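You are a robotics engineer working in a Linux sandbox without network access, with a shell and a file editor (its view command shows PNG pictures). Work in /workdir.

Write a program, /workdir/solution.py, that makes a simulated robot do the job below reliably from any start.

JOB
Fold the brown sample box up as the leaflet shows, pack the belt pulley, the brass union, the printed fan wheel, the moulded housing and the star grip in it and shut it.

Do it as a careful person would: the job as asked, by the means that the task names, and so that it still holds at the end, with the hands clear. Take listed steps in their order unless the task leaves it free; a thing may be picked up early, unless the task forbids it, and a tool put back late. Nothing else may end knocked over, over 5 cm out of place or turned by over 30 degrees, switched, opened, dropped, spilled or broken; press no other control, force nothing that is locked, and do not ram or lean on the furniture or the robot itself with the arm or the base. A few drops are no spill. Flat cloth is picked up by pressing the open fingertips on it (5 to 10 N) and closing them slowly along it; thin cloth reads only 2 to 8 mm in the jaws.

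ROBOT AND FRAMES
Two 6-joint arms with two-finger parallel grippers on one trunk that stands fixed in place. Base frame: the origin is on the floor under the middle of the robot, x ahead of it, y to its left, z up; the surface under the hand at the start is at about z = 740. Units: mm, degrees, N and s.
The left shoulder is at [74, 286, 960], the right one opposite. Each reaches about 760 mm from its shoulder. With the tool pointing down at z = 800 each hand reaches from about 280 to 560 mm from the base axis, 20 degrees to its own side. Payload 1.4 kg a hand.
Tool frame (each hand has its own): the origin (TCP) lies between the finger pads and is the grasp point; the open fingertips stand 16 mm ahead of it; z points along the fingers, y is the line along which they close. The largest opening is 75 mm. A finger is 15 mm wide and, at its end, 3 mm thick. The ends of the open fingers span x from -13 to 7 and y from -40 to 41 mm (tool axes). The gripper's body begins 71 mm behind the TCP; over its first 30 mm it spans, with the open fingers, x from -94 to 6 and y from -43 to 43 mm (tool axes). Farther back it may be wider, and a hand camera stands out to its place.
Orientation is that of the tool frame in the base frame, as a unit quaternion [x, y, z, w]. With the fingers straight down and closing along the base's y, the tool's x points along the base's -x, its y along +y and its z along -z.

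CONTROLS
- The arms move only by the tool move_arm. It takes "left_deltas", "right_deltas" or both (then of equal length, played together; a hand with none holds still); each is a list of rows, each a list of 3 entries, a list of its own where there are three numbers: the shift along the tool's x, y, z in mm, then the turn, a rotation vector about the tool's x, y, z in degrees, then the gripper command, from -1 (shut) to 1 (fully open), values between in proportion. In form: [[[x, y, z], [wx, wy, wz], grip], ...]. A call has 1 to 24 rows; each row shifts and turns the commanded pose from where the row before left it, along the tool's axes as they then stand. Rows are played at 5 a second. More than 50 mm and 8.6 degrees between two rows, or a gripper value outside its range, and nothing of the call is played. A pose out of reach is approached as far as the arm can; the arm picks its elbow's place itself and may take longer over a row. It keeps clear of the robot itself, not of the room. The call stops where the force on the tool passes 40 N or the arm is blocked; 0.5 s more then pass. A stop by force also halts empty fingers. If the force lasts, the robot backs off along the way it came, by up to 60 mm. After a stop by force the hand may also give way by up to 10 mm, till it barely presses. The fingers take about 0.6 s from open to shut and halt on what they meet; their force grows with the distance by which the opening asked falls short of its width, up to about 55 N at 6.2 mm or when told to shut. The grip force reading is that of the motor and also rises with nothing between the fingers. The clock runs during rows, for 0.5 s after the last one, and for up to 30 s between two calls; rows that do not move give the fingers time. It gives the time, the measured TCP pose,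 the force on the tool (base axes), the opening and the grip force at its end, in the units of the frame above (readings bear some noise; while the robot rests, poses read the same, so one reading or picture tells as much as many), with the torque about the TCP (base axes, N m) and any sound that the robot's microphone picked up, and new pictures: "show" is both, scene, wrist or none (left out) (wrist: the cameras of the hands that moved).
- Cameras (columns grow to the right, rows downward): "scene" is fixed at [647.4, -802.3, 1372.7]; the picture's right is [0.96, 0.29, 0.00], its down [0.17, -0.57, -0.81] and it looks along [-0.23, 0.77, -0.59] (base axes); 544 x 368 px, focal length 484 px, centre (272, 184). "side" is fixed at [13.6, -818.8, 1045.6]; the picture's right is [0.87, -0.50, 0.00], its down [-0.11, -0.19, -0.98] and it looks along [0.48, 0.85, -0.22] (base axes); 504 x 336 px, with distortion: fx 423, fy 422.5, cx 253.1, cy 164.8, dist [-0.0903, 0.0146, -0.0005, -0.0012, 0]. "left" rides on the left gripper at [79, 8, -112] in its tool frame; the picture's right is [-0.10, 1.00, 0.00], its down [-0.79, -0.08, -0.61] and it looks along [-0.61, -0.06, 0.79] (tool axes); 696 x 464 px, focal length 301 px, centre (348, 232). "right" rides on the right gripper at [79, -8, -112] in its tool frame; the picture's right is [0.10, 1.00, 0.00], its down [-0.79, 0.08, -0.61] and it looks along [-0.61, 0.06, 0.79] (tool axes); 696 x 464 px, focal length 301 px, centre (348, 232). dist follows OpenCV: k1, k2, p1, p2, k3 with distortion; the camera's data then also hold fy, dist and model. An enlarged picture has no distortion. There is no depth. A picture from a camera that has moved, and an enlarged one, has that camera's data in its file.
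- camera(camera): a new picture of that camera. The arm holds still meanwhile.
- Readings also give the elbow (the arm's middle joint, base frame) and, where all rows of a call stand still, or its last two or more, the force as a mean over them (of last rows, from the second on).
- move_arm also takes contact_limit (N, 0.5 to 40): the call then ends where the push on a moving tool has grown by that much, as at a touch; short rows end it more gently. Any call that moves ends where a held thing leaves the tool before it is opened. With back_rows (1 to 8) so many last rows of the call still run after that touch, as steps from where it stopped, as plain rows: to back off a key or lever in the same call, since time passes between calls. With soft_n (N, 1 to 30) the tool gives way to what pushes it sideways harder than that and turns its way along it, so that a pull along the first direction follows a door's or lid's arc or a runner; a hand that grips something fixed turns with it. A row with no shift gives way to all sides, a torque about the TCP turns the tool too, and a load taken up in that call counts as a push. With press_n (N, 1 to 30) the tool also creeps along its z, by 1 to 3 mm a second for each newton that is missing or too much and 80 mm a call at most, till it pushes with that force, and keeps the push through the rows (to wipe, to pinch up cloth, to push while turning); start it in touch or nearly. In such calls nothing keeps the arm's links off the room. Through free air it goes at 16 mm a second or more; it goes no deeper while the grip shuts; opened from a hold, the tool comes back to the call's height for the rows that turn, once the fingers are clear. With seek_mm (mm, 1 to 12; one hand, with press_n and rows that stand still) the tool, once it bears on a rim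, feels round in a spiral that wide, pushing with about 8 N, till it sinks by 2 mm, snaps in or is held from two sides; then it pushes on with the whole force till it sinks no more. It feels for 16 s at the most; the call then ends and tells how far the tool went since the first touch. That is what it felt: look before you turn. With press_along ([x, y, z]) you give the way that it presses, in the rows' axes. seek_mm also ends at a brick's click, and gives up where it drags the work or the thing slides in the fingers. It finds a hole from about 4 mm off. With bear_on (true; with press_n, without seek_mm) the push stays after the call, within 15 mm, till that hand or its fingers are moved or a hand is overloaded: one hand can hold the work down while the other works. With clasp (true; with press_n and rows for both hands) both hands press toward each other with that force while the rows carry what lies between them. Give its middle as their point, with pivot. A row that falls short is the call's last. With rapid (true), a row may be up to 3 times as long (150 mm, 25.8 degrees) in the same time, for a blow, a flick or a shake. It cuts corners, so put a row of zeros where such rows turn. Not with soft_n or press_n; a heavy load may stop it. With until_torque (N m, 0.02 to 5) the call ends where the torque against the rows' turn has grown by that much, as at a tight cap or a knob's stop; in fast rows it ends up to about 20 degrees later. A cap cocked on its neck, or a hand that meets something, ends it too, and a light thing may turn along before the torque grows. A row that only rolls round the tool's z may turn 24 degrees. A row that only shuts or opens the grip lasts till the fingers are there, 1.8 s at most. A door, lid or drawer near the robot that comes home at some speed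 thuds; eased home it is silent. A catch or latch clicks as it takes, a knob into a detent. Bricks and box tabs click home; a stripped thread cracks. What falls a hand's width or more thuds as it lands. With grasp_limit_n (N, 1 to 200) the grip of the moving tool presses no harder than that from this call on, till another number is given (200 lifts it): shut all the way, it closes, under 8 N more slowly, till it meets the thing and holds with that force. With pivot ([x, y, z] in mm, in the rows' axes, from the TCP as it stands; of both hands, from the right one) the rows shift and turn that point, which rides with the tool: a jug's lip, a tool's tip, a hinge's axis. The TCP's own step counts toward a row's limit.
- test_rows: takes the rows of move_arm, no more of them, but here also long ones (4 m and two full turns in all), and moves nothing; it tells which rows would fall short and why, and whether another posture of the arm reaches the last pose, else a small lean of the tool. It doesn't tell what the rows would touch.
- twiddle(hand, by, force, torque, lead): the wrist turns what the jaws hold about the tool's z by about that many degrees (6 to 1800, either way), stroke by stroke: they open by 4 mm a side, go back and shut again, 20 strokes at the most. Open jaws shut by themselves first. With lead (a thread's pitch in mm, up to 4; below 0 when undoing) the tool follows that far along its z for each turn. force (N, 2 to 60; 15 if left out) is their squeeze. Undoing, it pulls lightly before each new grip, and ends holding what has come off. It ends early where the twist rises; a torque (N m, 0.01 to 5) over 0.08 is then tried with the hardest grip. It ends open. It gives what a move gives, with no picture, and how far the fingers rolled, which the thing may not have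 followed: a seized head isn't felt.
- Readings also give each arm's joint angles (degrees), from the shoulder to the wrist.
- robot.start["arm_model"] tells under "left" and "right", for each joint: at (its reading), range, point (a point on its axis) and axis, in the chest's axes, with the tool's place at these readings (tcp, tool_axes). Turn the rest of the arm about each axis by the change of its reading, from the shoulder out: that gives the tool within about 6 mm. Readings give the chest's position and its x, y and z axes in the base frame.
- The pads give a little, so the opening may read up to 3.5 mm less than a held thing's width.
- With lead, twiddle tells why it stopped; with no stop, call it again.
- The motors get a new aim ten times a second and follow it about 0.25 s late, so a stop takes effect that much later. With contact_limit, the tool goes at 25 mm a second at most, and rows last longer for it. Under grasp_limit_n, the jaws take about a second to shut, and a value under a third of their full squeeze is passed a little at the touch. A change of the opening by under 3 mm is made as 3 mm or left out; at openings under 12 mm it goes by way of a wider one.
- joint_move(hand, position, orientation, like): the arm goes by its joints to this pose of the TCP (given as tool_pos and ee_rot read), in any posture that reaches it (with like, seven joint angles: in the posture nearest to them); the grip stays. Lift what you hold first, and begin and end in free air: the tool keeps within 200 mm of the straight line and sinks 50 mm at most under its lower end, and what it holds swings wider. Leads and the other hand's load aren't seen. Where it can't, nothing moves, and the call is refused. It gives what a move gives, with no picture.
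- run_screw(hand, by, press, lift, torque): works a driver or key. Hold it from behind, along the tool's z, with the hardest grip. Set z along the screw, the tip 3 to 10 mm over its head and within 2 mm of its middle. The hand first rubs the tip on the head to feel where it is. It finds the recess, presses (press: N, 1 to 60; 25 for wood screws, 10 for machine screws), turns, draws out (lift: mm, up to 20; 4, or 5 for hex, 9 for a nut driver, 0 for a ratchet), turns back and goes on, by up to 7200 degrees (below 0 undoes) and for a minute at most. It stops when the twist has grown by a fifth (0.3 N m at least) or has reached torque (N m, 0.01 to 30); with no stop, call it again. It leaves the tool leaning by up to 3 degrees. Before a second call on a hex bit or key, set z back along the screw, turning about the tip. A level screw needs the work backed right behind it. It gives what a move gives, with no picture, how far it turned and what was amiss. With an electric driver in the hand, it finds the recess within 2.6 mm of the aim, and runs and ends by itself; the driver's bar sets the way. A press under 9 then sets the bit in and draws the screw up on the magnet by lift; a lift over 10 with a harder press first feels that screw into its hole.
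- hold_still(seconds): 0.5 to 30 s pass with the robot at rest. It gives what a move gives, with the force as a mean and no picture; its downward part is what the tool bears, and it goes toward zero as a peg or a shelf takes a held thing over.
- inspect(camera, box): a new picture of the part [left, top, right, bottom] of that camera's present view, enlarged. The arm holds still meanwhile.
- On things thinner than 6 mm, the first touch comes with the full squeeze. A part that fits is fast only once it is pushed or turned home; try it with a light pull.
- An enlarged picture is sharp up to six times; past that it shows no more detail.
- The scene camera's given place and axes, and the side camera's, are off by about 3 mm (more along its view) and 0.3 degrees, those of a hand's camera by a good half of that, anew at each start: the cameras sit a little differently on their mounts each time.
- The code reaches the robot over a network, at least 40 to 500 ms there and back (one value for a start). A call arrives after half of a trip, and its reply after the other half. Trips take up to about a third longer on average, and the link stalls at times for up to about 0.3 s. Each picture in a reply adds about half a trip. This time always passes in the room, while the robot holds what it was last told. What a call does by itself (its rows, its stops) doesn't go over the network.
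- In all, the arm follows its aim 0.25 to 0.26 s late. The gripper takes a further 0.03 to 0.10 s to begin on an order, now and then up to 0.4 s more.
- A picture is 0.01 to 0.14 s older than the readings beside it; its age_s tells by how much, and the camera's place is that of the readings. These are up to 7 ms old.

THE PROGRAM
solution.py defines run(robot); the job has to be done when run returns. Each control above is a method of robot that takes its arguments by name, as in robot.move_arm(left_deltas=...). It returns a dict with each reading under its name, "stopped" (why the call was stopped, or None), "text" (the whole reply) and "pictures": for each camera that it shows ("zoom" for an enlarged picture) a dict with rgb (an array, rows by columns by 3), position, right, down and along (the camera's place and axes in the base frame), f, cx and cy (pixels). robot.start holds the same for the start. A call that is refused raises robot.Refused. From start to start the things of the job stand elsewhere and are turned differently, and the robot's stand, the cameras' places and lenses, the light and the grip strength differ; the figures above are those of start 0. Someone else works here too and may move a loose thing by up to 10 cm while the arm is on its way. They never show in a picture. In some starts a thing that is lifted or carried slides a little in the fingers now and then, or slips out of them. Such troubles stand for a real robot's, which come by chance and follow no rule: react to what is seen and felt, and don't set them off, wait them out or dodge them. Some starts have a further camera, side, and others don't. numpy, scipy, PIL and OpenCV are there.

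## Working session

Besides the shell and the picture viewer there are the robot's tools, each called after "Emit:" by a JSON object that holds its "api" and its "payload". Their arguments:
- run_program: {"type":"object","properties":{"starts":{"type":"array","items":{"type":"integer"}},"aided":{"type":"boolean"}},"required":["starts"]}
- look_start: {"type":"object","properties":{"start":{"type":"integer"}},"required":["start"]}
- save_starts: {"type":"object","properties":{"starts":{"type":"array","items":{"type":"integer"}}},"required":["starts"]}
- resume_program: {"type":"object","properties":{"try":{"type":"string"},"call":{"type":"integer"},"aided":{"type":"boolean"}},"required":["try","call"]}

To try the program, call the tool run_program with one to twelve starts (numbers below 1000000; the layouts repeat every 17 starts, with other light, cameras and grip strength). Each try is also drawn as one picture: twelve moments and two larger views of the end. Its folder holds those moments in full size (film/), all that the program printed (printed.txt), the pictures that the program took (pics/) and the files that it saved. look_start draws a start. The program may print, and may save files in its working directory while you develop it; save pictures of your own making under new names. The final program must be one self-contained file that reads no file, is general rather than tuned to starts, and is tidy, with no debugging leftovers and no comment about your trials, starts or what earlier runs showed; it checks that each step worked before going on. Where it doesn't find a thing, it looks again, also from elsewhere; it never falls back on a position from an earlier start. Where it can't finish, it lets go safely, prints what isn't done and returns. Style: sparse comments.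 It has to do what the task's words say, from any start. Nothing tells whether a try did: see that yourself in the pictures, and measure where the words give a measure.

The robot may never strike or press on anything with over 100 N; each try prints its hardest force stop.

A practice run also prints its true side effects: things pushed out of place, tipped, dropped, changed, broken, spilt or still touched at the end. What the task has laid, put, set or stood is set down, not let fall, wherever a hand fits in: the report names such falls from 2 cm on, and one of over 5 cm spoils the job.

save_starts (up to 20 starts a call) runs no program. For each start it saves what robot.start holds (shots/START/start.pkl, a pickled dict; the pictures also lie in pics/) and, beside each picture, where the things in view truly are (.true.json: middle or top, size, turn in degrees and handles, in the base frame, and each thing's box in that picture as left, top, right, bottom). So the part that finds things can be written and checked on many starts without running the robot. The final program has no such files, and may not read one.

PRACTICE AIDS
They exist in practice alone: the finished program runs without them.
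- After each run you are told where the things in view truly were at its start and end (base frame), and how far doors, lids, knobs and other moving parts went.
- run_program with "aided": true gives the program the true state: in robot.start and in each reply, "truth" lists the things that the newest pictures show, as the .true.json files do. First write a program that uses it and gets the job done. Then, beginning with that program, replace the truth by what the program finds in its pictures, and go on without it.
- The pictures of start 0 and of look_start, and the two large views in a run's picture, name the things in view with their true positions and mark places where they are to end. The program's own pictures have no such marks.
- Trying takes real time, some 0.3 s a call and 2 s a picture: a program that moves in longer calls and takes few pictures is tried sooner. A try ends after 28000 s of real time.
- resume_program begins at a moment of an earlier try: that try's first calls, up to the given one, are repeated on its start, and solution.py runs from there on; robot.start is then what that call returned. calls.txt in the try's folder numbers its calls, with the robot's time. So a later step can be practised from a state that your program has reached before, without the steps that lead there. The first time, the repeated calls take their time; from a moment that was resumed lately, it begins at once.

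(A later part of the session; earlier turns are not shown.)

```bash
cd /workdir && cat src/a_geom.py src/b_model.py src/d_move.py
```

```text
"""Folds the mailer box, packs the five parts and shuts the lid."""
import cv2
import numpy as np
from scipy.spatial.distance import cdist
from scipy.spatial.transform import Rotation

A = np.array
SIGN = {'left': 1, 'right': -1}
OTHER = {'left': 'right', 'right': 'left'}
X, Y, Z = np.eye(3)


class Failed(Exception):
    pass


def pose(R=None, p=(0, 0, 0)):
    M = np.eye(4)
    if R is not None:
        M[:3, :3] = R
    M[:3, 3] = p
    return M


def unit(v):
    return A(v, float) / np.linalg.norm(v)


def rot(axis, deg):
    x, y, z = unit(axis)
    K = A([[0, -z, y], [z, 0, -x], [-y, x, 0]])
    return np.eye(3) + sin(deg) * K + (1 - cos(deg)) * K @ K


def sin(deg):
    return np.sin(np.radians(deg))


def cos(deg):
    return np.cos(np.radians(deg))


def inv(M):
    return pose(M[:3, :3].T, -M[:3, :3].T @ M[:3, 3])


def at(M, P):
    return A(P, float) @ M[:3, :3].T + M[:3, 3]


def turn_of(M):
    return Rotation.from_matrix(M[:3, :3]).as_rotvec(degrees=True)


def twist(d):
    return pose(Rotation.from_rotvec(d[3:6], degrees=True).as_matrix(), d[:3])


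def about(axis, deg, p):
    R = rot(axis, deg)
    return pose(R, p - R @ A(p, float))


def blend(M0, M1, t, pt):
    R = M0[:3, :3] @ Rotation.from_rotvec(turn_of(inv(M0) @ M1) * t, degrees=True).as_matrix()
    return pose(R, at(M0, pt) * (1 - t) + at(M1, pt) * t - R @ pt)


def lean(azimuth, dip):
    return A([cos(azimuth) * cos(dip), sin(azimuth) * cos(dip), -sin(dip)])


TIP = A([0, 0, 16.])


def hand(p, z, x, pt=TIP):
    """Tool pose with its point pt at p, the fingers along z and the camera toward x."""
    z = unit(z)
    x = unit(x - z * np.dot(x, z))
    R = np.stack([x, np.cross(z, x), z], 1)
    return pose(R, p - R @ A(pt, float))


def finger_points(width=0):
    """Points on the long edges of both fingers."""
    z = np.arange(16, -56, -1.)
    back, thick = (np.interp(-z, [-16, -13, 12, 32, 52], v) for v in ([-4, -9, -33, -52, -98], [2, 2.5, 6, 14, 22]))
    front = np.interp(-z, [-16, -13], [3, 5])
    return np.vstack([np.c_[x, s * (width / 2 + y), z] for x in (back, front) for y in (0 * z, thick) for s in (1, -1)])


HULL = A([(x, y, z) for x in np.linspace(-94, 6, 8) for y in np.linspace(-43, 43, 7) for z in (-68, -86)]
         + [(30 * cos(a) - 44, 30 * sin(a), z) for a in range(0, 360, 30) for z in range(-100, -200, -15)]
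         + [(x, y, z) for x in (70, 96) for y in (-18, 0, 18) for z in (-135, -109)]
         + [(x, 0, -122) for x in range(-10, 80, 15)]
         + [(x, y, z) for x, z in ((-52, -32), (-75, -42), (-98, -52), (5, -40)) for y in (-16, 16)])


# ---------------------------------------------------------------- arm

STIFF = np.radians([80, 80, 80, 10, 10, 10])
FRICTION = A([.1, .35, .22, .22, .26, .2])
FLEX = A([0, .034, .067, .45, .7, 0])
MASSES = [(0, [0, 0, 0]), (1.4, [0, 0, 132]), (1, [-50, 0, 125]), (.45, [0, 0, 50]), (.4, [0, 0, 20]), (.75, [3, 0, 70])]


def chain(k, q):
    s = SIGN[k]
    axes = [-s * Z, Y, Y, Y, -s * X, -s * Z]
    steps = [(60, 300 * s, 960), (20, 0, 0), (0, 0, 264), (-60, 0, 245), (0, 0, 74), (0, 0, 0)]
    M, joints = np.eye(4), []
    for axis, step, a in zip(axes, steps, q - A([0, 0, 0, 0, 90, 0])):
        M = M @ pose(rot(axis, a), step)
        joints.append((M[:3, :3] @ axis, M))
    return joints, M @ pose(None, (44, 0, 166.3))


def fk(k, q):
    return chain(k, q)[1]


def ik(k, M):
    """Joint angles and the reach to spare."""
    s = SIGN[k]
    z, x = M[:3, 2], M[:3, 0]
    W = at(M, [-44, 0, -166.3]) - [60, 300 * s, 960]
    az = np.arctan2(W[1], W[0])
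    r = A([np.cos(az), np.sin(az), 0])
    pitch = np.arctan2(z @ r, z[2]) % (2 * np.pi)
    side = np.arcsin(np.clip(z @ np.cross(Z, r), -1, 1))
    a, b = np.hypot(W[0], W[1]) - 20 - 74 * np.sin(pitch), W[2] - 74 * np.cos(pitch)
    d = np.hypot(a, b)
    e = np.arccos(np.clip((d * d - 264 ** 2 - 252.2 ** 2) / (2 * 264 * 252.2), -1, 1))
    q2 = np.arctan2(a, b) - np.arctan2(252.2 * np.sin(e), 264 + 252.2 * np.cos(e))
    x0 = r * np.cos(pitch) - Z * np.sin(pitch)
    roll = np.arctan2(np.cross(x0, x) @ z, x0 @ x)
    q = np.degrees([-s * az, q2, e, pitch - q2 - e, s * side, -s * roll])
    return q + [0, 0, 13.76, -13.76, 90, 0], 516.2 - d


def room(k, M):
    """How far a pose lies inside the arm's limits, roughly in degrees."""
    q, spare = ik(k, M)
    return min(spare / 2, 88 - abs(q[3]), q[4] - 2, 178 - q[4], 118 - abs(q[5]))


def gap(left, right):
    """The distance between the two grippers and wrists."""
    points = []
    for k, M in zip(SIGN, (left, right)):
        wrist = chain(k, ik(k, M)[0])[0][3][1]
        points.append(np.vstack([at(M, HULL), at(wrist, [[-65, 0, 75], [-5, 0, 30], [0, 0, -3]])]))
    radius = np.r_[np.full(len(HULL), 4), 38, 48, 52]
    return (cdist(*points) - radius - radius[:, None]).min()


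def sag(k, q):
    joints = chain(k, q)[0]
    loads = [(m, at(M, c)) for (m, c), (_, M) in zip(MASSES, joints)]
    torque = [sum(m * (p - M[:3, 3]) for m, p in loads[i:]) @ np.cross(axis, Z) * .00981
              for i, (axis, M) in enumerate(joints)]
    return FLEX * torque


# ---------------------------------------------------------------- box
# Box frame: x from the front wall to the lid, y to the left, origin under the middle of the floor.

def mirrored(half):
    return half + [(u, -v) for u, v in half[::-1]]


def panels():
    """name: (parent, outline when flat); the outline's closing edge is the crease."""
    P = {'floor': (None, mirrored([(-69, 91.3), (69, 91.3)])),
         'front': ('floor', mirrored([(-69, 92.7), (-114.5, 92.7)])),
         'top': ('front', mirrored([(-114.5, 88.8), (-121.3, 88.8)])),
         'inner': ('top', mirrored([(-121.3, 89.1), (-163.9, 85.7), (-163.9, 67.5), (-166.9, 65.5),
                                    (-166.9, 34), (-163.9, 32)])),
         'back': ('floor', mirrored([(69, 92.4), (114.5, 92.4)])),
         'lid': ('back', mirrored([(114.5, 87.5), (242, 87.5)])),
         'tuck': ('lid', mirrored([(242, 82.9), (280.4, 71.4)]))}
    half = {'side': ('floor', [(-66.3, 91.3), (-66.3, 136.9), (66.3, 136.9), (66.3, 91.3)]),
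            'front ear': ('side', [(-66.3, 94.4), (-124.3, 94.4), (-124.3, 124.9), (-104, 134.9), (-66.3, 134.9)]),
            'back ear': ('side', [(66.3, 94.4), (119.3, 94.4), (119.3, 124.8), (100, 134.9), (66.3, 134.9)]),
            'wing': ('lid', [(121.3, 86), (123, 94.5), (127.5, 101.5), (135, 108.7), (147, 116.8), (162, 124.4),
                             (223, 124.4), (237.3, 86)])}
    for k, s in SIGN.items():
        for name, (parent, points) in half.items():
            P[f'{k} {name}'] = (f'{k} side' if parent == 'side' else parent, [(u, s * v) for u, v in points])
    return {n: (parent, A([(u, v, HALF_CARD) for u, v in points])) for n, (parent, points) in P.items()}


HALF_CARD = 1.4
PANELS = panels()
FLAPS = list(PANELS)[1:]
CREASES = {}
for _name in FLAPS:
    _rim = PANELS[_name][1]
    _axis = unit(_rim[-1] - _rim[0])
    CREASES[_name] = (_axis * np.sign(np.cross(_axis, _rim.mean(0) - _rim[0])[2]), _rim[0])


def folded(angles):
    """Each panel's move away from its flat place."""
    F = {'floor': np.eye(4)}
    for n in FLAPS:
        F[n] = F[PANELS[n][0]] @ about(CREASES[n][0], angles[n], CREASES[n][1])
    return F


def flap_frame(name, angles):
    """Origin in the middle of the crease, x toward the free edge, z the way it folds."""
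    axis, rim = CREASES[name][0], PANELS[name][1]
    return folded(angles)[name] @ pose(np.stack([np.cross(Z, axis), -axis, Z], 1), (rim[0] + rim[-1]) / 2)


def rim_points():
    rows = []
    for i, name in enumerate(FLAPS):
        rim = PANELS[name][1]
        spin = np.sign(np.cross(rim, np.roll(rim, -1, 0))[:, 2].sum())
        for j, (a, b) in enumerate(zip(rim, np.roll(rim, -1, 0))):
            crease = j == len(rim) - 1
            shared = any(PANELS[c][0] == name and abs(np.cross(CREASES[c][0], [a, b] - CREASES[c][1])).max() < 2
                         for c in FLAPS)
            length = np.linalg.norm(b - a)
            if length > 8 and not shared:
                d = (b - a) / length
                rows += [(a + d * t, d, spin * np.cross(d, Z), i, crease)
                         for t in np.linspace(2.5, length - 2.5, max(2, int(length / 4)))]
    return [A(column) for column in zip(*rows)]


RIM, RIM_ALONG, RIM_OUT, RIM_FLAP, RIM_CREASE = rim_points()


# ---------------------------------------------------------------- moving

class Way:
    """A true tool pose to pass, with the push (at the tool point pt) and the twist to be exerted there."""

    def __init__(self, M, width=None, push=(0, 0, 0), pt=TIP, torque=(0, 0, 0), speed=30, swing=False):
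        self.M, self.width, self.speed, self.swing = M, width, speed, swing
        self.push, self.pt, self.torque = A(push, float), A(pt, float), A(torque, float)

    def but(self, **changes):
        return Way(**{**vars(self), **changes})

    def moved(self, D, **changes):
        return self.but(M=D @ self.M, **changes)

    def shifted(self, d, **changes):
        return self.moved(pose(None, d), **changes)

    def seen_from(self, B):
        return self.moved(B, push=B[:3, :3] @ self.push, torque=B[:3, :3] @ self.torque)

    def load(self, k, q):
        joints, M = chain(k, q)
        p = at(M, self.pt)
        return A([axis @ (np.cross(p - J[:3, 3], self.push) / 1000 + self.torque) for axis, J in joints])


class Hands:
    def __init__(self, robot, world):
        self.robot, self.world, self.reply = robot, world, robot.start
        self.sent = {k: self.reading(k) for k in SIGN}
        self.width = {k: self.reply[k + '_width'] for k in SIGN}
        self.drift = {k: np.zeros(6) for k in SIGN}
        self.aim = {k: ik(k, self.sent[k])[0] for k in SIGN}
        self.load = {k: np.zeros(6) for k in SIGN}
        self.clicks = 0

    def reading(self, k):
        return pose(Rotation.from_quat(self.reply[k + '_ee_rot']).as_matrix(), self.reply[k + '_tool_pos'])

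    def joints(self, k):
        q = ik(k, self.reading(k))[0]
        return q + sag(k, q) + .08 * (q - ik(k, self.sent[k])[0]) - [.1 * self.drift[k][0], 0, 0, 0, 0, 0]

    def where(self, k):
        return self.world.tool(k, self.joints(k))

    def bearing(self, k):
        """The force that the hand exerts."""
        return -A(self.reply[k + '_ft_force'])

    def view(self, k):
        pic = self.reply['pictures'].get(k) or self.robot.camera(camera=k)['pictures'][k]
        return View(k, pic, self.reading(k), self.joints(k))

    def leg(self, k, way):
        """The way from the present aim as a function of 0..1, and the rows it needs."""
        q0, q1, load0 = self.aim[k], self.world.joints(k, way.M), self.load[k]
        M0, M1, load1 = fk(k, q0), fk(k, q1), way.load(k, q1)

        def point(t):
            q = q0 + (q1 - q0) * t if way.swing else ik(k, blend(M0, M1, t, way.pt))[0]
            return q, load0 + (load1 - load0) * t
        marks = [fk(k, q + load / STIFF) for q, load in map(point, np.linspace(0, 1, 7))]
        steps = [inv(a) @ b for a, b in zip(marks, marks[1:])]
        need = 6 * max(max(np.linalg.norm(D[:3, 3]) / way.speed,
                           np.linalg.norm(turn_of(D)) / min(7.2, 1.5 + way.speed / 3)) for D in steps)
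        return point, max(1, int(np.ceil(need)))

    def move(self, plan, rest=0, look=False, **options):
        """plan: for each hand a list of ways, played leg by leg together. False if the arm was stopped."""
        plan = {k: ways if isinstance(ways, list) else [ways] for k, ways in plan.items()}
        rows = {k: [] for k in plan}
        for i in range(max(map(len, plan.values()))):
            ways = {k: ways[min(i, len(ways) - 1)] for k, ways in plan.items()}
            legs = {k: self.leg(k, way) for k, way in ways.items()}
            n = max(need for _, need in legs.values())
            for k, way in ways.items():
                first = self.width[k]
                change = 0 if way.width is None else way.width - first
                stages = max(1, abs(change) // 3.5)
                for j in range(n):
                    self.width[k] = first + change * np.ceil(stages * (j + 1) / n) / stages
                    q, self.load[k] = legs[k][0]((j + 1) / n)
                    self.drift[k] = np.clip(self.drift[k] + (q - self.aim[k]) / .3, -1, 1)
                    self.aim[k] = q
                    rows[k].append((fk(k, q + 1.08 * self.load[k] / STIFF + FRICTION * self.drift[k]), self.width[k]))
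        return self.play({k: r + r[-1:] * (3 if look else rest) for k, r in rows.items()}, look, **options)

    def play(self, rows, look, **options):
        total = max(map(len, rows.values()))
        for i in range(0, total, 24):
            call = dict(options)
            for k in rows:
                call[k + '_deltas'] = []
                for M, width in rows[k][i:i + 24]:
                    D = inv(self.sent[k]) @ M
                    d = np.r_[D[:3, 3], turn_of(D)]
                    d /= max(1, np.linalg.norm(d[:3]) / 49, np.linalg.norm(d[3:]) / 8.5)
                    self.sent[k] = self.sent[k] @ twist(d)
                    call[k + '_deltas'].append([d[:3].tolist(), d[3:].tolist(), float(np.clip(width / 37.5 - 1, -1, 1))])
            if look and i + 24 >= total:
                call['show'] = 'wrist'
            self.reply = self.robot.move_arm(**call)
            self.clicks += str(self.reply.get('heard')).count('click')
            if self.reply['stopped']:
                for k in rows:
                    self.sent[k], self.load[k] = self.reading(k), np.zeros(6)
                    self.aim[k] = ik(k, self.sent[k])[0]
                return False
        return True
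```

```bash
cd /workdir && sed -n 155,246p src/f_job.py
```

```text
        self.go({o: self.let_up(o), k: edge(12, 20, 20)})
        self.world.loosen(4, 2)
        self.world.expect(f'{o} side', 12, 5)
        self.world.expect(f'{o} wing', 8, 5)
        rep(self, 'set', names=[f'{o} side', f'{o} wing'])  #D

    def sweep_side(self, k, top=150):
        o, s, name = OTHER[k], SIGN[k], f'{k} side'

        def under(angle, gap=0, force=4, **more):
            dip = np.interp(angle, [15, 90, 150], [55, 78, 88])
            F = self.flap(name, angle)
            M, pt = touching(inward(k, dip), F, np.interp(angle, [15, 60], [41, 36]), 0, 45.6, apart=gap)
            slant = max(0, dip - 4 - angle)
            push = rot(X, s * slant) @ F[:3, 2] * force / cos(slant)
            return Way(pose(None, Z * max(0, 2 - at(M, TIP)[2])) @ M, 0, push, pt, **more)
        hold = self.hold(o, 0, -s * 15, (0, s * 1.5, -16))
        self.travel({o: hold[0], k: tip_at(inward(k, 55), [0, s * 150, 40])}, look=True)
        start = self.world.angle(name)
        self.go({o: hold[1:], k: [tip_at(inward(k, 55), [0, s * 144, 10], speed=10), tip_at(inward(k, 55), [0, s * 144, 2], push=-Z, speed=6)]})
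        self.go({k: under(start, force=0, speed=5).but(push=-Z)}, rest=1)
        rep(self, 'under', k, names=[name], zoom=([0, s * 130, 10], 90))  #D
        self.go({k: [under(a, speed=6) for a in np.linspace(start + 4, 60, 5)]})
        rep(self, 'a60', k, names=[name])  #D
        self.go({k: [under(a, force=3.5, speed=8) for a in np.linspace(75, top, 7)]}, rest=2)
        rep(self, f'a{top}', k, names=[name], zoom=([0, s * 70, 10], 150))  #D
        self.go({k: [under(a, force=0, speed=15) for a in (130, 110, 90, 70)] + [under(70, 5, 0).shifted(Z * 50)]})
        self.go({o: self.let_up(o)})
        self.world.loosen(3, 2)
        self.world.expect(name, 75, 4)
        rep(self, 'rest', names=[name])  #D

    def tip_by_wall(self, k, name, hold, top=34, u=20, rake=15):
        """Lifts the box by a side wall till the flap that the other hand holds down keeps a bend."""
        o, wall = OTHER[k], f'{k} side'
        axis, point = CREASES[name]

        def grip(angle=0, width=0, out=0, force=0, **more):
            F = self.flap(wall, self.world.angle(wall))
            M = hand(at(F, [22 + out, 0, 0]) + X * u, X * sin(rake) - F[:3, 0] * cos(rake), -X)
            D = about(axis, -angle, point)
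            lever = at(D @ M, TIP) - point
            lift = np.cross(lever, axis)
            return Way(D @ M, width, lift * force * 260 / (lift @ lift), **more)
        self.travel({o: hold[0], k: grip(0, 40, 50)}, look=True)
        self.go({o: hold[1:], k: [grip(0, 40, speed=12), grip(0, 40)]})
        self.go({k: grip()}, rest=2)
        self.go({k: [grip(a * top, force=1, speed=8) for a in (.35, .7, 1)]})
        rep(self, 'top', k, names=[name, wall], zoom=([0, 0, 50], 330))  #D
        self.go({k: grip(.55 * top, speed=8)})
        self.go({o: self.let_up(o)})
        self.go({k: [grip(0, speed=8), grip(0), grip(0, 40), grip(0, 40), grip(0, 40, 55)]})
        self.world.loosen(4, 2)
        self.world.expect(name, .55 * (top - 12), 4)
        rep(self, 'set', names=[name, wall])  #D

    def turn_ear(self, k, end):
        name = f'{k} {end} ear'
        first, top, rest = (30, 114, 58) if end == 'front' else (0, 138, 73)

        def grip(angle, width=0, out=0, **more):
            F = self.flap(name, angle)
            up = F[:3, 1] * np.sign(F[2, 1])
            return Way(hand(at(F, [42, 0, 0]) + up * (out - 4), -up, -F[:3, 0]), width, **more)
        self.travel({k: grip(first, 60, 50)})
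        self.go({k: [grip(first, 60, speed=12), grip(first)]}, rest=1)
        rep(self, f'{end} ear', k, names=[name, f'{k} side'])  #D
        self.go({k: [grip(a, speed=14) for a in np.linspace(first, top, 6)[1:]]}, rest=1)
        rep(self, 'top', k, names=[name, f'{k} side'], zoom=([0, SIGN[k] * 70, 20], 200))  #D
        self.go({k: [grip(a, speed=15) for a in np.linspace(top, rest, 4)[1:]] + [grip(rest, 24), grip(rest, 24), grip(rest, 24, 50)]})
        self.world.expect(name, rest, 5)
        rep(self, 'rest', names=[name, f'{k} side'])  #D

    def fold_ears(self, k):
        o, s = OTHER[k], SIGN[k]
        hold = self.hold(o, -20, -s * 25, (0, 0, -10), 60)
        self.travel({o: hold[0], k: tip_at(inward(k, 75), [-10, s * 120, 90], 75)}, look=True)
        self.go({o: hold[1:]})
        for end in ('front', 'back'):
            self.turn_ear(k, end)
        self.go({o: self.let_up(o, 70)})

    def tip_front(self):
        self.tip_by_wall('left', 'front', self.hold('right', -106, -22, (1, 0, -15), R=facing(lean(50, 68), -Y)), 55, 5, -10)

    def roll_front(self):
        k, o = 'left', 'right'
        R = facing(lean(-90, 81), Y)

        def rear(u, z, push=(0, 0), width=0, **more):
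            """The finger on the box's side, with its tip at u, z."""
            return tip_at(R, A([u, 50, z]), width, [push[0], 0, push[1]], A([0, width / 2 * np.sign(R[0, 1]), 16]), **more)
```

```bash
cd /workdir && cat src/c_see.py dev/y.py dev/b dev/lg dev/fake.py dev/sheet.py; ls runs | tail -5
```

```text
# ---------------------------------------------------------------- seeing

CARD_TINT, TABLE_TINT = .05, -.1


def project(pic, P):
    return P[..., :2] / np.maximum(P[..., 2:], 5) * pic['f'] + [pic['cx'] - .5, pic['cy'] - .5]


def sample(image, m):
    m = m.astype(np.float32)
    return cv2.remap(image, m[..., 0], m[..., 1], cv2.INTER_LINEAR, borderValue=np.nan)


def fingertip(pic, guess):
    """The pixel where a finger's outline has narrowed to 8 px."""
    u, v = np.round(guess).astype(int)
    patch = pic['rgb'][v - 16:v + 16, u - 20:u + 21].mean(2)
    lo, hi = np.percentile(patch, [4, 70])
    dark = cv2.resize(patch, None, fx=4, fy=4) < (lo + hi) / 2
    width = dark.sum(1) / 4
    i = np.argmax(width >= 8)
    if hi < 2 * lo + 20 or width[:8].any() or not 0 < i < 110:
        return None
    rows = np.arange(i - 4, i + 5)
    column = np.nonzero(dark[rows])[1].mean()
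    row = np.polyval(np.polyfit(width[rows], rows, 1), 8)
    return A([u - 20, v - 16]) + (A([column, row]) - 1.5) / 4


class View:
    """One hand camera picture with the joint angles at which it was taken."""

    def __init__(self, k, pic, tool, q):
        self.k, self.pic, self.q = k, pic, q
        self.mount = inv(tool) @ hand(pic['position'], pic['along'], pic['right'], (0, 0, 0))
        self.rgb = cv2.GaussianBlur(pic['rgb'].astype(np.float32), (0, 0), .6)
        self.light = self.rgb.mean(2)
        self.red = self.rgb[..., 0] - self.rgb[..., 1]
        self.tint = self.red / (self.light + 10)

    def silhouette(self, C, F, scale=1):
        h, w = self.light.shape
        mask = np.zeros((h // scale, w // scale), np.uint8)
        for name, (_, rim) in PANELS.items():
            P = at(C @ F[name], rim)
            if P[:, 2].max() > 20:
                m = (project(self.pic, P) + .5) / scale - .5
                cv2.fillPoly(mask, [np.round(np.clip(m, -2e4, 2e4) * 8).astype(np.int32)], 1, shift=3)
        return mask


class World:
    """Kalman filter over both arms' errors (base, joints, camera mount), the box's pose and its creases."""
    ARM = {'left': 0, 'right': 18}
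    BOX = 36
    FLAP = {name: 42 + i for i, name in enumerate(FLAPS)}

    def __init__(self, table):
        arm = [8, 5, 1.5, .2, .4, .01, .8, .5, .6, 2.5, 2.5, 2.5, 1.2, 1.2, 3, .15, .15, .15]
        self.x = np.zeros(42 + len(FLAPS))
        for k, i in self.ARM.items():
            self.x[i:i + 9] = [-2, 0, -.4, .17 * SIGN[k], -.95, 0, 0, .5, -.25]
        self.x[self.BOX + 2] = table
        self.P = np.diag(A(arm * 2 + [30, 30, .3, .01, .01, 10] + [.05] * len(FLAPS)) ** 2)
        self.last = {}
        self.play = dict.fromkeys(FLAPS, 0)

    def base(self, k, x):
        origin = pose(None, (60, 300 * SIGN[k], 960))
        return origin @ twist(x[self.ARM[k]:]) @ inv(origin)

    def tool(self, k, q, x=None):
        x = self.x if x is None else x
        i = self.ARM[k]
        return self.base(k, x) @ fk(k, q + x[i + 6:i + 12])

    def joints(self, k, M):
        i = self.ARM[k]
        q = ik(k, inv(self.base(k, self.x)) @ M)[0] - self.x[i + 6:i + 12]
        return q - sag(k, q)

    def camera(self, view, x=None):
        x = self.x if x is None else x
        return self.tool(view.k, view.q, x) @ view.mount @ twist(x[self.ARM[view.k] + 12:])

    def box(self, x=None):
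        b = (self.x if x is None else x)[self.BOX:]
        return pose(rot(Z, b[5]) @ rot(Y, b[4]) @ rot(X, b[3]), b[:3])

    def angles(self, x=None):
        return dict(zip(FLAPS, (self.x if x is None else x)[42:]))

    def angle(self, name):
        return self.x[self.FLAP[name]]

    def reset(self, i, value, spread):
        self.x[i] = value
        self.P[i], self.P[:, i] = 0, 0
        self.P[i, i] = spread ** 2

    def expect(self, name, value, spread):
        self.reset(self.FLAP[name], value, spread)
        self.play[name] = 1.5 * spread

    def place(self, B):
        self.x[self.BOX:self.BOX + 2] = B[:2, 3]
        self.x[self.BOX + 5] = np.degrees(np.arctan2(B[1, 0], B[0, 0]))

    def loosen(self, mm, deg):
        for j, spread in ((0, mm), (1, mm), (5, deg)):
            self.P[self.BOX + j, self.BOX + j] += spread ** 2

    def fit_mount(self, view):
        s, i = SIGN[view.k], self.ARM[view.k] + 12
        for mark in ([5, -38.9 * s, 14], [5.05, 39.4 * s, 14]):
            def pixel(d):
                return project(view.pic, at(inv(view.mount @ twist(d)), mark))
            d = self.x[i:i + 6]
            seen = fingertip(view.pic, pixel(d))
            if seen is not None:
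                H = np.zeros((2, len(self.x)))
                H[:, i:i + 6] = A([pixel(d + e * .01) - pixel(d) for e in np.eye(6)]).T / .01
                S, miss = H @ self.P @ H.T + np.eye(2) * .3, seen - pixel(d)
                if miss @ np.linalg.solve(S, miss) < 14:
                    K = self.P @ H.T @ np.linalg.inv(S)
                    self.x, self.P = self.x + K @ miss, self.P - K @ H @ self.P

    def outline(self, view, x):
        """Points on the box's outline: pixels, outward normals, and how they move with x and with camera play."""
        def seen_from(y):
            return inv(self.camera(view, y)) @ self.box(y)
        C, F = seen_from(x), folded(self.angles(x))
        M = A([C @ F[n] for n in FLAPS])[RIM_FLAP]
        R = M[:, :3, :3]
        P, along, out = (np.einsum('nij,nj->ni', R, v) for v in (RIM, RIM_ALONG, RIM_OUT))
        P += M[:, :3, 3]
        across = np.cross(P, along)
        across /= np.linalg.norm(across, axis=1)[:, None]
        across *= np.sign((across * out).sum(1))[:, None]
        rise = abs((across * R[:, :, 2]).sum(1))
        P += across * (HALF_CARD * np.where(RIM_CREASE, 1, rise * np.where((P * out).sum(1) < 0, .2, 1)))[:, None]
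        m = project(view.pic, P)
        normal = across[:, :2] / np.linalg.norm(across[:, :2], axis=1)[:, None]
        mask = view.silhouette(C, F).astype(np.float32)
        px = view.pic['f'] / np.maximum(P[:, 2], 5)
        beyond = sample(mask, m[:, None] + normal[:, None] * (A([2, 4])[None] + .6 * px[:, None])[..., None])
        keep = (P[:, 2] > 25) & (beyond.sum(1) == 0)
        P, m, normal, px, flap = P[keep], m[keep], normal[keep], px[keep], RIM_FLAP[keep]
        grad = np.c_[normal, -(normal * P[:, :2]).sum(1) / P[:, 2]] * px[:, None]
        play = np.c_[grad, np.radians(np.cross(P, grad))]
        J = np.zeros((len(P), len(x)))
        for j in [*range(self.ARM[view.k], self.ARM[view.k] + 18), *range(self.BOX, self.BOX + 6)]:
            D = seen_from(x + np.eye(len(x))[j] * .01) @ inv(C)
            J[:, j] = play @ np.r_[D[:3, 3], turn_of(D)] / .01
        for i, name in enumerate(FLAPS):
            rows = flap == i
            while name != 'floor':
                axis, point = (C @ F[name])[:3, :3] @ CREASES[name][0], at(C @ F[name], CREASES[name][1])
                J[rows, self.FLAP[name]] = play[rows] @ np.r_[np.radians(np.cross(point, axis)), axis]
                name = PANELS[name][0]
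        return m, normal, px, np.c_[J, play], flap

    @staticmethod
    def edges(view, m, normal, reach):
        """How far along each normal the picture turns from card to table."""
        ts = np.arange(-reach.max() - 3, reach.max() + 3.1, .5)
        S = m[:, None] + normal[:, None] * ts[None, :, None]
        tint, red = sample(view.tint, S), sample(view.red, S)
        fall = np.nan_to_num(red[:, 4:-8] - red[:, 8:-4])
        far = abs(ts[6:-6]) / reach[:, None]
        score = np.where((tint[:, :-12] > CARD_TINT) & (tint[:, 12:] < TABLE_TINT) & (far <= 1), fall * (1 - .3 * far), 0)
        k = score.argmax(1)
        window = red[np.arange(len(k))[:, None], k[:, None] + np.arange(13)]
        share = np.clip((window - window[:, -1:]) / (window[:, :1] - window[:, -1:] + 1e-6), 0, 1)
        return np.nan_to_num(ts[k] + .5 * (share.sum(1) - .5)), score.max(1) > 4

    def fit(self, view, spread, start):
        """Fits the outline. Gives the state, its covariance, and for each flap the points for and against."""
        n = len(self.x)
        prior = np.zeros((n + 6, n + 6))
        prior[:n, :n], prior[n:, n:] = spread, np.diag(A([.3, .3, .3, .05, .05, .05]) ** 2)
        know, d, P = np.linalg.inv(prior), np.r_[start, np.zeros(6)], prior
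        for shrink in (1, .6, .35, .2, .1, .05, 0, 0):
            m, normal, px, J, flap = self.outline(view, self.x + d[:n])
            if len(m) < 10:
                return self.x, self.P, np.zeros((2, len(FLAPS)), int)
            m += normal * (J[:, n:] @ d[n:])[:, None]
            reach = np.clip(3 * np.sqrt((J @ (shrink ** 2 * prior + (shrink < 1) * P) * J).sum(1)), 3, 45)
            off, found = self.edges(view, m, normal, reach)
            noise, step = .4 + (.45 * px) ** 2, np.zeros(n + 6)
            for soft in (reach / 2, reach / 4, reach / 6):
                miss = off - J @ step
                w = found / noise / (1 + (miss / np.maximum(soft, .5 + .15 * px)) ** 2) ** 2
                P = np.linalg.inv(know + J.T @ (J * w[:, None]))
                step = P @ (J.T @ (w * off) - know @ d)
            d += step
        good = found & (abs(off - J @ step) < .8 + .4 * px)
        inside, outside = (sample(view.tint, (m + normal * (J @ step + s * (1.5 + px))[:, None])[None])[0] for s in (-1, 1))
        bad = (inside < TABLE_TINT) | (outside > CARD_TINT)
        votes = A([np.bincount(flap[rows], minlength=len(FLAPS)) for rows in (good, bad & ~good)])
        return self.x + d[:n], (P + P.T)[:n, :n] / 2, votes

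    def update(self, view):
        """Takes a picture in, looking farther afield if it disagrees. Gives each flap's points for and against."""
        i, n = self.ARM[view.k] + 6, len(self.x)
        moved = np.minimum(abs(view.q - self.last.get(view.k, view.q)), 60)
        self.P[range(i, i + 6), range(i, i + 6)] += A([.03, .03, .03, .08, .08, .08]) ** 2 * moved / 30
        self.last[view.k] = view.q
        loose = np.zeros(n)
        loose[self.BOX:] = [8, 8, 0, 0, 0, 3] + [self.play[name] for name in FLAPS]
        chance, best = np.random.default_rng(0), None
        for attempt in range(7):
            spread = self.P + np.diag(loose ** 2) * min(attempt, 2) ** 2 / 2
            x, P, votes = self.fit(view, spread, chance.normal(0, 1.2 * loose) * (attempt > 2))
            score = votes[0].sum() - votes[1].sum() - 6 * (attempt > 0)
            if best is None or score > best[0]:
                best = score, x, P, votes
            if best[3][1].sum() < 3 + .05 * best[3][0].sum():
                break
        _, x, P, votes = best
        if votes[0].sum() > 15 + 2 * votes[1].sum():
            self.x, self.P = x, P
        return votes


import pickle,builtins,base64,zlib,traceback
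np.set_printoptions(precision=1,suppress=True,linewidth=220)
_log=None;VIEWS=[];I=lambda v:' '.join(f'{x:.0f}' for x in v);DRY=False;FEED=True;ZOOM=True
def print(*a):
    global _log
    if _log is None: _log=open('log.txt','w')
    builtins.print(*a,file=_log,flush=True)
class Spy:
    def __init__(s,robot,n=0): s.r=robot;s.start=robot.start;s.Refused=robot.Refused;s.n=n;s.ang={};s.B=None;s.tilt=(0,0);s.things={};s.take(robot.start)
    def take(s,r):
        s.t=r.get('clock',0)
        for t in r.get('truth') or []:
            if 'now' in t: s.ang[t['name'][17:].replace('lid wing','wing').replace('wall top','top').replace(' wall','').replace('lid flap','tuck')]=(t['now'],s.n)
            elif t['name']=='brown sample box': s.B=pose(rot(Z,t['yaw']+90),[*t['centre'][:2],740]);s.tilt=(t['tilt'],t['centre'][2])
            s.things[t['name']]=t
        if 'would meet' in r.get('text','') and not r.get('stopped'): r['stopped']='short'+r['text'].split('would meet')[1][:60]
        if r.get('stopped'): print('STOP',s.n,r['stopped'][:150])
        for l in r.get('text','').split('\n'):
            if 'truth' in l[:8]: continue
            if ('short' in l or 'clear of' in l) and not r.get('stopped'): print('SHORT',s.n,l[:200])
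            if l.startswith('heard'): print('SOUND',s.n,l[:120])
    def __getattr__(s,name):
        def f(**k):
            r=getattr(s.r,name)(**k);s.n+=1;s.take(r);return r
        return f
    def a(s,*names): return [(s.ang[n][0] if s.ang[n][1]==s.n else f'({s.ang[n][0]})') if n in s.ang else '?' for n in names]
def audit(j,plan):
    for k,v in plan.items():
        w=min(v,key=lambda w:room(k,w.M))
        if room(k,w.M)<1: print('LIMIT',j.robot.n,k,I(ik(k,w.M)[0]),round(ik(k,w.M)[1]))
    n=max(map(len,plan.values()));worst={}
    F=folded(j.world.angles());B=j.world.box();rim=at(B,np.einsum('nij,nj->ni',A([F[f] for f in FLAPS])[RIM_FLAP],np.c_[RIM,np.ones(len(RIM))])[:,:3])
    def low(k,v): worst[k]=min(worst.get(k,99),v)
    for i in range(n):
        M={k:plan[k][min(i,len(plan[k])-1)].M if k in plan else LAST.get(k,j.hands.where(k)) for k in SIGN}
        low('hands',gap(M['left'],M['right']))
        for k in plan:
            P=at(M[k],HULL);ax=at(M[k],[[-44,0,z] for z in range(-115,-240,-15)])
            low('beam '+k,np.hypot(np.maximum(P[:,0]-140,0),np.maximum(abs(P[:,2]-868)-22,0)).min()-28)
            low('table '+k,P[:,2].min()-745);low('box '+k,cdist(P[:-8],rim).min())
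    LAST.update({k:v[-1].M for k,v in plan.items()})
    for k,v in worst.items():
        if v<(15 if k=='hands' else 18 if 'table' in k else 8): print('CLASH',j.robot.n,k,round(v))
LAST={}
def spy_look(j,v):
    s=j.robot;w=j.world
    VIEWS.append(dict(n=s.n,k=v.k,pic=v.pic,tool=j.hands.reading(v.k),q=v.q,x=w.x.copy(),P=w.P.copy(),play=dict(w.play),ang=dict(s.ang),B=s.B,tilt=s.tilt,width=j.hands.reply[v.k+'_width']))
    if FEED:
        for n,(a,i) in s.ang.items():
            if i>=s.n-1 and abs(a-w.angle(n))>1.5: w.expect(n,a,2)
    return at(inv(w.box())@j.hands.where(v.k),TIP)
def spy_looked(j,v,b,g):
    d=at(inv(j.world.box())@j.hands.where(v.k),TIP)-b
    if j.robot.n>6 and (abs(d).max()>6 or g[0].sum()<30 or g[1].sum()>8): print('  look',j.robot.n,v.k,g.sum(1),d)
def zoom(j,P,size,cam='side'):
    pics=j.pics;cam=cam if cam in pics else 'scene';c=pics[cam];C=hand(c['position'],c['along'],c['right'],(0,0,0));Pc=at(inv(C)@j.world.box(),P);m=project(c,Pc);h=size/2*c['f']/Pc[2];H,W=c['size']
    j.robot.inspect(camera=cam,box=[int(x) for x in (max(0,m[0]-h*W/H),max(0,m[1]-h),min(W,m[0]+h*W/H),min(H,m[1]+h))])
def rep(j,tag,k=None,pt=TIP,names=(),**kw):
    if 'zoom' in kw and ZOOM: zoom(j,*kw['zoom'])
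    s=j.robot;B=j.world.box();D=inv(B)@s.B if s.B is not None else np.eye(4)
    print(s.n,tag,*(['|',I(at(inv(B)@j.hands.where(k),pt)),'| F',I(B[:3,:3].T@j.hands.bearing(k)),'w',round(j.hands.reply[k+'_width'])] if k else []),'| dB',I([*D[:2,3],turn_of(D)[2],s.tilt[0]]),'|',*s.a(*names))
def snapshot(j):
    return dict(n=j.robot.n,spy={k:getattr(j.robot,k) for k in('ang','B','things')},world=vars(j.world),hands={k:v for k,v in vars(j.hands).items() if k not in('robot','world','reply')},job={k:v for k,v in vars(j).items() if k not in('robot','world','hands')})
RESUME=None;UNTIL=None
def run(robot):
    st=pickle.loads(zlib.decompress(base64.b64decode(RESUME[1]))) if RESUME else None
    spy=Spy(robot,st['n'] if st else 0)
    if st:
        spy.ang={**st['spy']['ang'],**spy.ang};spy.things={**st['spy']['things'],**spy.things};spy.B=st['spy']['B'] if spy.B is None else spy.B
    j=Job(spy)
    if st: j.world.play=dict.fromkeys(FLAPS,2);vars(j.world).update(st['world']);vars(j.hands).update(st['hands']);vars(j).update(st['job'])
    else: j.pics={n:{**{k:v for k,v in c.items() if k!='rgb'},'size':c['rgb'].shape[:2]} for n,c in robot.start['pictures'].items()}
    steps=j.steps();names=[n for n,_ in steps];marks={}
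    try:
        for i,(n,f) in enumerate(steps):
            if st and i<names.index(RESUME[0]): continue
            marks[n]=pickle.dumps(snapshot(j));print('#',n,spy.n,round(spy.t));f()
            if n==UNTIL: break
    except Exception: print(traceback.format_exc()[-700:])
    marks['end']=pickle.dumps(snapshot(j));pickle.dump(marks,open('marks.pkl','wb'));pickle.dump(VIEWS,open('views.pkl','wb'))
#!/usr/bin/env python3
"""dev/b [until=STEP] [from=RUN:MARK[:STEP]] [NAME=value ...]  builds a dev solution.py"""
import sys,glob,pickle,zlib,base64,ast
s=''.join(open(f).read() for f in sorted(glob.glob('/workdir/src/[a-y]*.py')))+open('/workdir/dev/y.py').read()
for a in sys.argv[1:]:
    k,v=a.split('=',1)
    if k=='until': s+=f'UNTIL={v!r}\n'
    elif k=='from':
        r,m,*st=v.split(':');d=sorted(glob.glob(f'/workdir/runs/{r}*'))[-1];b=pickle.load(open(d+'/marks.pkl','rb'))[m]
        s+=f'RESUME=({(st or [m])[0]!r},{base64.b64encode(zlib.compress(b)).decode()!r})\n';print('resume',d.split('/')[-1],'call',pickle.loads(b)['n'])
    elif k=='add': s+=open(v).read()
    else: s+=f'{k}={v}\n'
ast.parse(s);open('/workdir/solution.py','w').write(s)
#!/bin/bash
cd /workdir; date; d=$(ls -d runs/* | tail -${1:-1}); for x in $d; do echo == $x; cat $x/log.txt $x/printed.txt; done
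"""dry run of solution.py against a trivial robot: catches typos and joint limits. args: layouts"""
import sys,pickle,json,glob,numpy as np,os
from scipy.spatial.transform import Rotation as Ro
os.makedirs('/workdir/tmp/dry',exist_ok=True);src=open('/workdir/solution.py').read();os.chdir('/workdir/tmp/dry')
for n in map(int,sys.argv[1:]):
    st=pickle.load(open(f'/workdir/shots/{n}/start.pkl','rb'));tr=[t for f in glob.glob(f'/workdir/shots/{n}/pics/*.true.json') for t in json.load(open(f))['things']]
    G={};exec(src,G);G['FEED']=False;G['DRY']=True
    class R:
        Refused=RuntimeError
        def __init__(s): s.start=dict(st,truth=tr);s.r=dict(st);s.t=0
        def move_arm(s,**k):
            r=dict(s.r,stopped=None,text='')
            for h in('left','right'):
                M=G['pose'](Ro.from_quat(r[h+'_ee_rot']).as_matrix(),r[h+'_tool_pos'])
                for d,w,g in k.get(h+'_deltas',[]): M=M@G['twist'](np.r_[d,w]);r[h+'_width']=(g+1)*37.5
                r[h+'_tool_pos']=M[:3,3];r[h+'_ee_rot']=Ro.from_matrix(M[:3,:3]).as_quat()
            s.t+=.7+.2*max(len(k.get(h+'_deltas',[])) for h in('left','right'));r['clock']=s.t;s.r=r;return r
        def __getattr__(s,n): return lambda **k:s.r
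    G['World'].update=lambda s,v:np.array([[50]*len(G['FLAPS']),[0]*len(G['FLAPS'])]);G['World'].fit_mount=lambda s,v:None
    G['Hands'].joints=lambda s,k:s.aim[k]+G['sag'](k,s.aim[k])
    r=R();G['run'](r);print('layout',n,'sim time',round(r.t));step='';tb=False;seen=set()
    for l in open('log.txt'):
        if l[0]=='#': step=l[2:].rsplit(' ',2)[0]
        tb=tb or 'Traceback' in l or 'File "' in l
        if tb or (step not in os.environ.get('SKIP','').split(',') and ('LIMIT' in l or 'CLASH' in l) and (step,l[:5],l.split()[2]) not in seen): print('  ',step,l.rstrip()[:160]);seen.add((step,l[:5],(l.split()+['']*3)[2]))
import sys,glob,cv2,numpy as np,os
run=sorted(glob.glob('/workdir/runs/'+(sys.argv[1] if sys.argv[1]!='.' else '')+'*'))[-1];pat=sys.argv[2];sel=sys.argv[3] if len(sys.argv)>3 else ':';cols=int(sys.argv[4]) if len(sys.argv)>4 else 4
f=sorted(glob.glob(run+'/film/*.png')) if pat=='film' else sorted([x for p in pat.split(',') for x in glob.glob(run+'/pics/*'+p+'*.png')],key=lambda x:int(os.path.basename(x).split('_')[0]))
if sel.startswith('n'): 
    a,b=[int(x) for x in sel[1:].split('-')];f=[x for x in f if a<=int(os.path.basename(x).split('_')[0])<=b]
else: f=eval('f['+sel+']') if ':' in sel else [f[int(i)] for i in sel.split(',')]
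w=min(696,1600//cols);h=w*2//3;ims=[]
for x in f:
    im=cv2.resize(cv2.imread(x),(w,h),interpolation=cv2.INTER_AREA);cv2.putText(im,os.path.basename(x)[:-4],(3,15),0,.5,(0,0,255),1);ims.append(im)
while len(ims)%cols: ims.append(ims[0]*0)
cv2.imwrite('/workdir/tmp/a.png',np.vstack([np.hstack(ims[i:i+cols]) for i in range(0,len(ims),cols)]));print(run,len(f))
039_start13
040_start13
041_start13
042_start13
043_start13
```

```bash
cd /workdir && sed -n 246,264p src/f_job.py; dev/lg | cut -c1-200; python3 dev/sheet.py . zoom -8: 4
```

```text
            return tip_at(R, A([u, 50, z]), width, [push[0], 0, push[1]], A([0, width / 2 * np.sign(R[0, 1]), 16]), **more)

        def edge(a, force=1.8, gap=0, **more):
            push = A([cos(8), sin(8)]) * force / sin(a + 8)
            return rear(-73.5 - gap - 98 * cos(a), 98 * sin(a) - np.interp(a, [40, 90], [12, 22]), push, **more)

        def over(b):
            n = A([cos(b), -sin(b)])
            u, z = A([-69, 46.9]) + 33 * A([sin(b), cos(b)]) - 2 * n
            return rear(u, z, 6 * n + [.8, 0], max(0, min(u + 80, b)), speed=6)

        def hook(a, force=0, clear=0, **more):
            width = np.interp(a, [40, 70], [75, 30])
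            return tip_at(R, A([-69.5 - clear - 95 * cos(a), np.interp(a, [30, 70], [20, 45]), 95 * sin(a) - 9]), width, A([cos(15), 0, sin(15)]) * force / sin(a + 15),
                          A([0, -width / 2 * np.sign(R[0, 1]), 16]), **more)

        def side(angle, width=0, out=0, push=(0, 0, 0), **more):
            F = self.flap('right side', angle)
            return Way(hand(at(F, [14 + out, 0, 0]) + X * 18, -F[:3, 0], -X), width, push, **more)
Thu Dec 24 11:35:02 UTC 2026
== runs/043_start13
# shut 170 448
  look 171 right [113  10] [0.1 0.5 0. ]
173 astride | -32 88 49 | F 3 0 -16 w 0 | dB 5 -5 -0 0 | 36.2 1.5 53.0 (96.2) 96.1
174 upright | -32 88 49 | F 3 -1 -17 w 0 | dB 5 -5 -0 0 | (36.2) 22.5 53.0 96.2 96.1
176 l64 | -32 87 49 | F -1 -0 -15 w 0 | dB 5 -5 -1 0 | (36.2) 64.7 52.6 96.2 (96.1)
178 t70 | -25 52 92 | F -2 -4 -2 w 50 | dB 5 -5 -1 0 | 85.8 76.9 54.1 96.2 (96.1)
  track -7 -6 -3 96.2 (96.1)
  track -20 -6 -17 96.5 (96.1)
181 t104 | 8 50 105 | F -2 -2 0 w 39 | dB 5 -5 -0 0 | 83.8 69.7 53.3 96.5 (96.1)
183 l78 | 6 53 92 | F 0 0 -2 w 39 | dB 5 -5 -0 0 | 86.6 75.0 53.2 96.5 (96.1)
186 l80 | -61 47 59 | F 0 1 -2 w 74 | dB 1 -4 1 0 | (86.6) 83.8 46.5 103.4 (96.1)
188 down | -60 48 55 | F 1 4 -15 w 74 | dB 1 -4 1 0 | (86.6) 88.2 13.7 103.4 (96.1)
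190 free | -54 53 109 | F -0 -0 4 w 74 | dB -2 5 4 0 | (86.6) 63.2 33.0 103.4 (96.1)
/workdir/runs/043_start13 8
```

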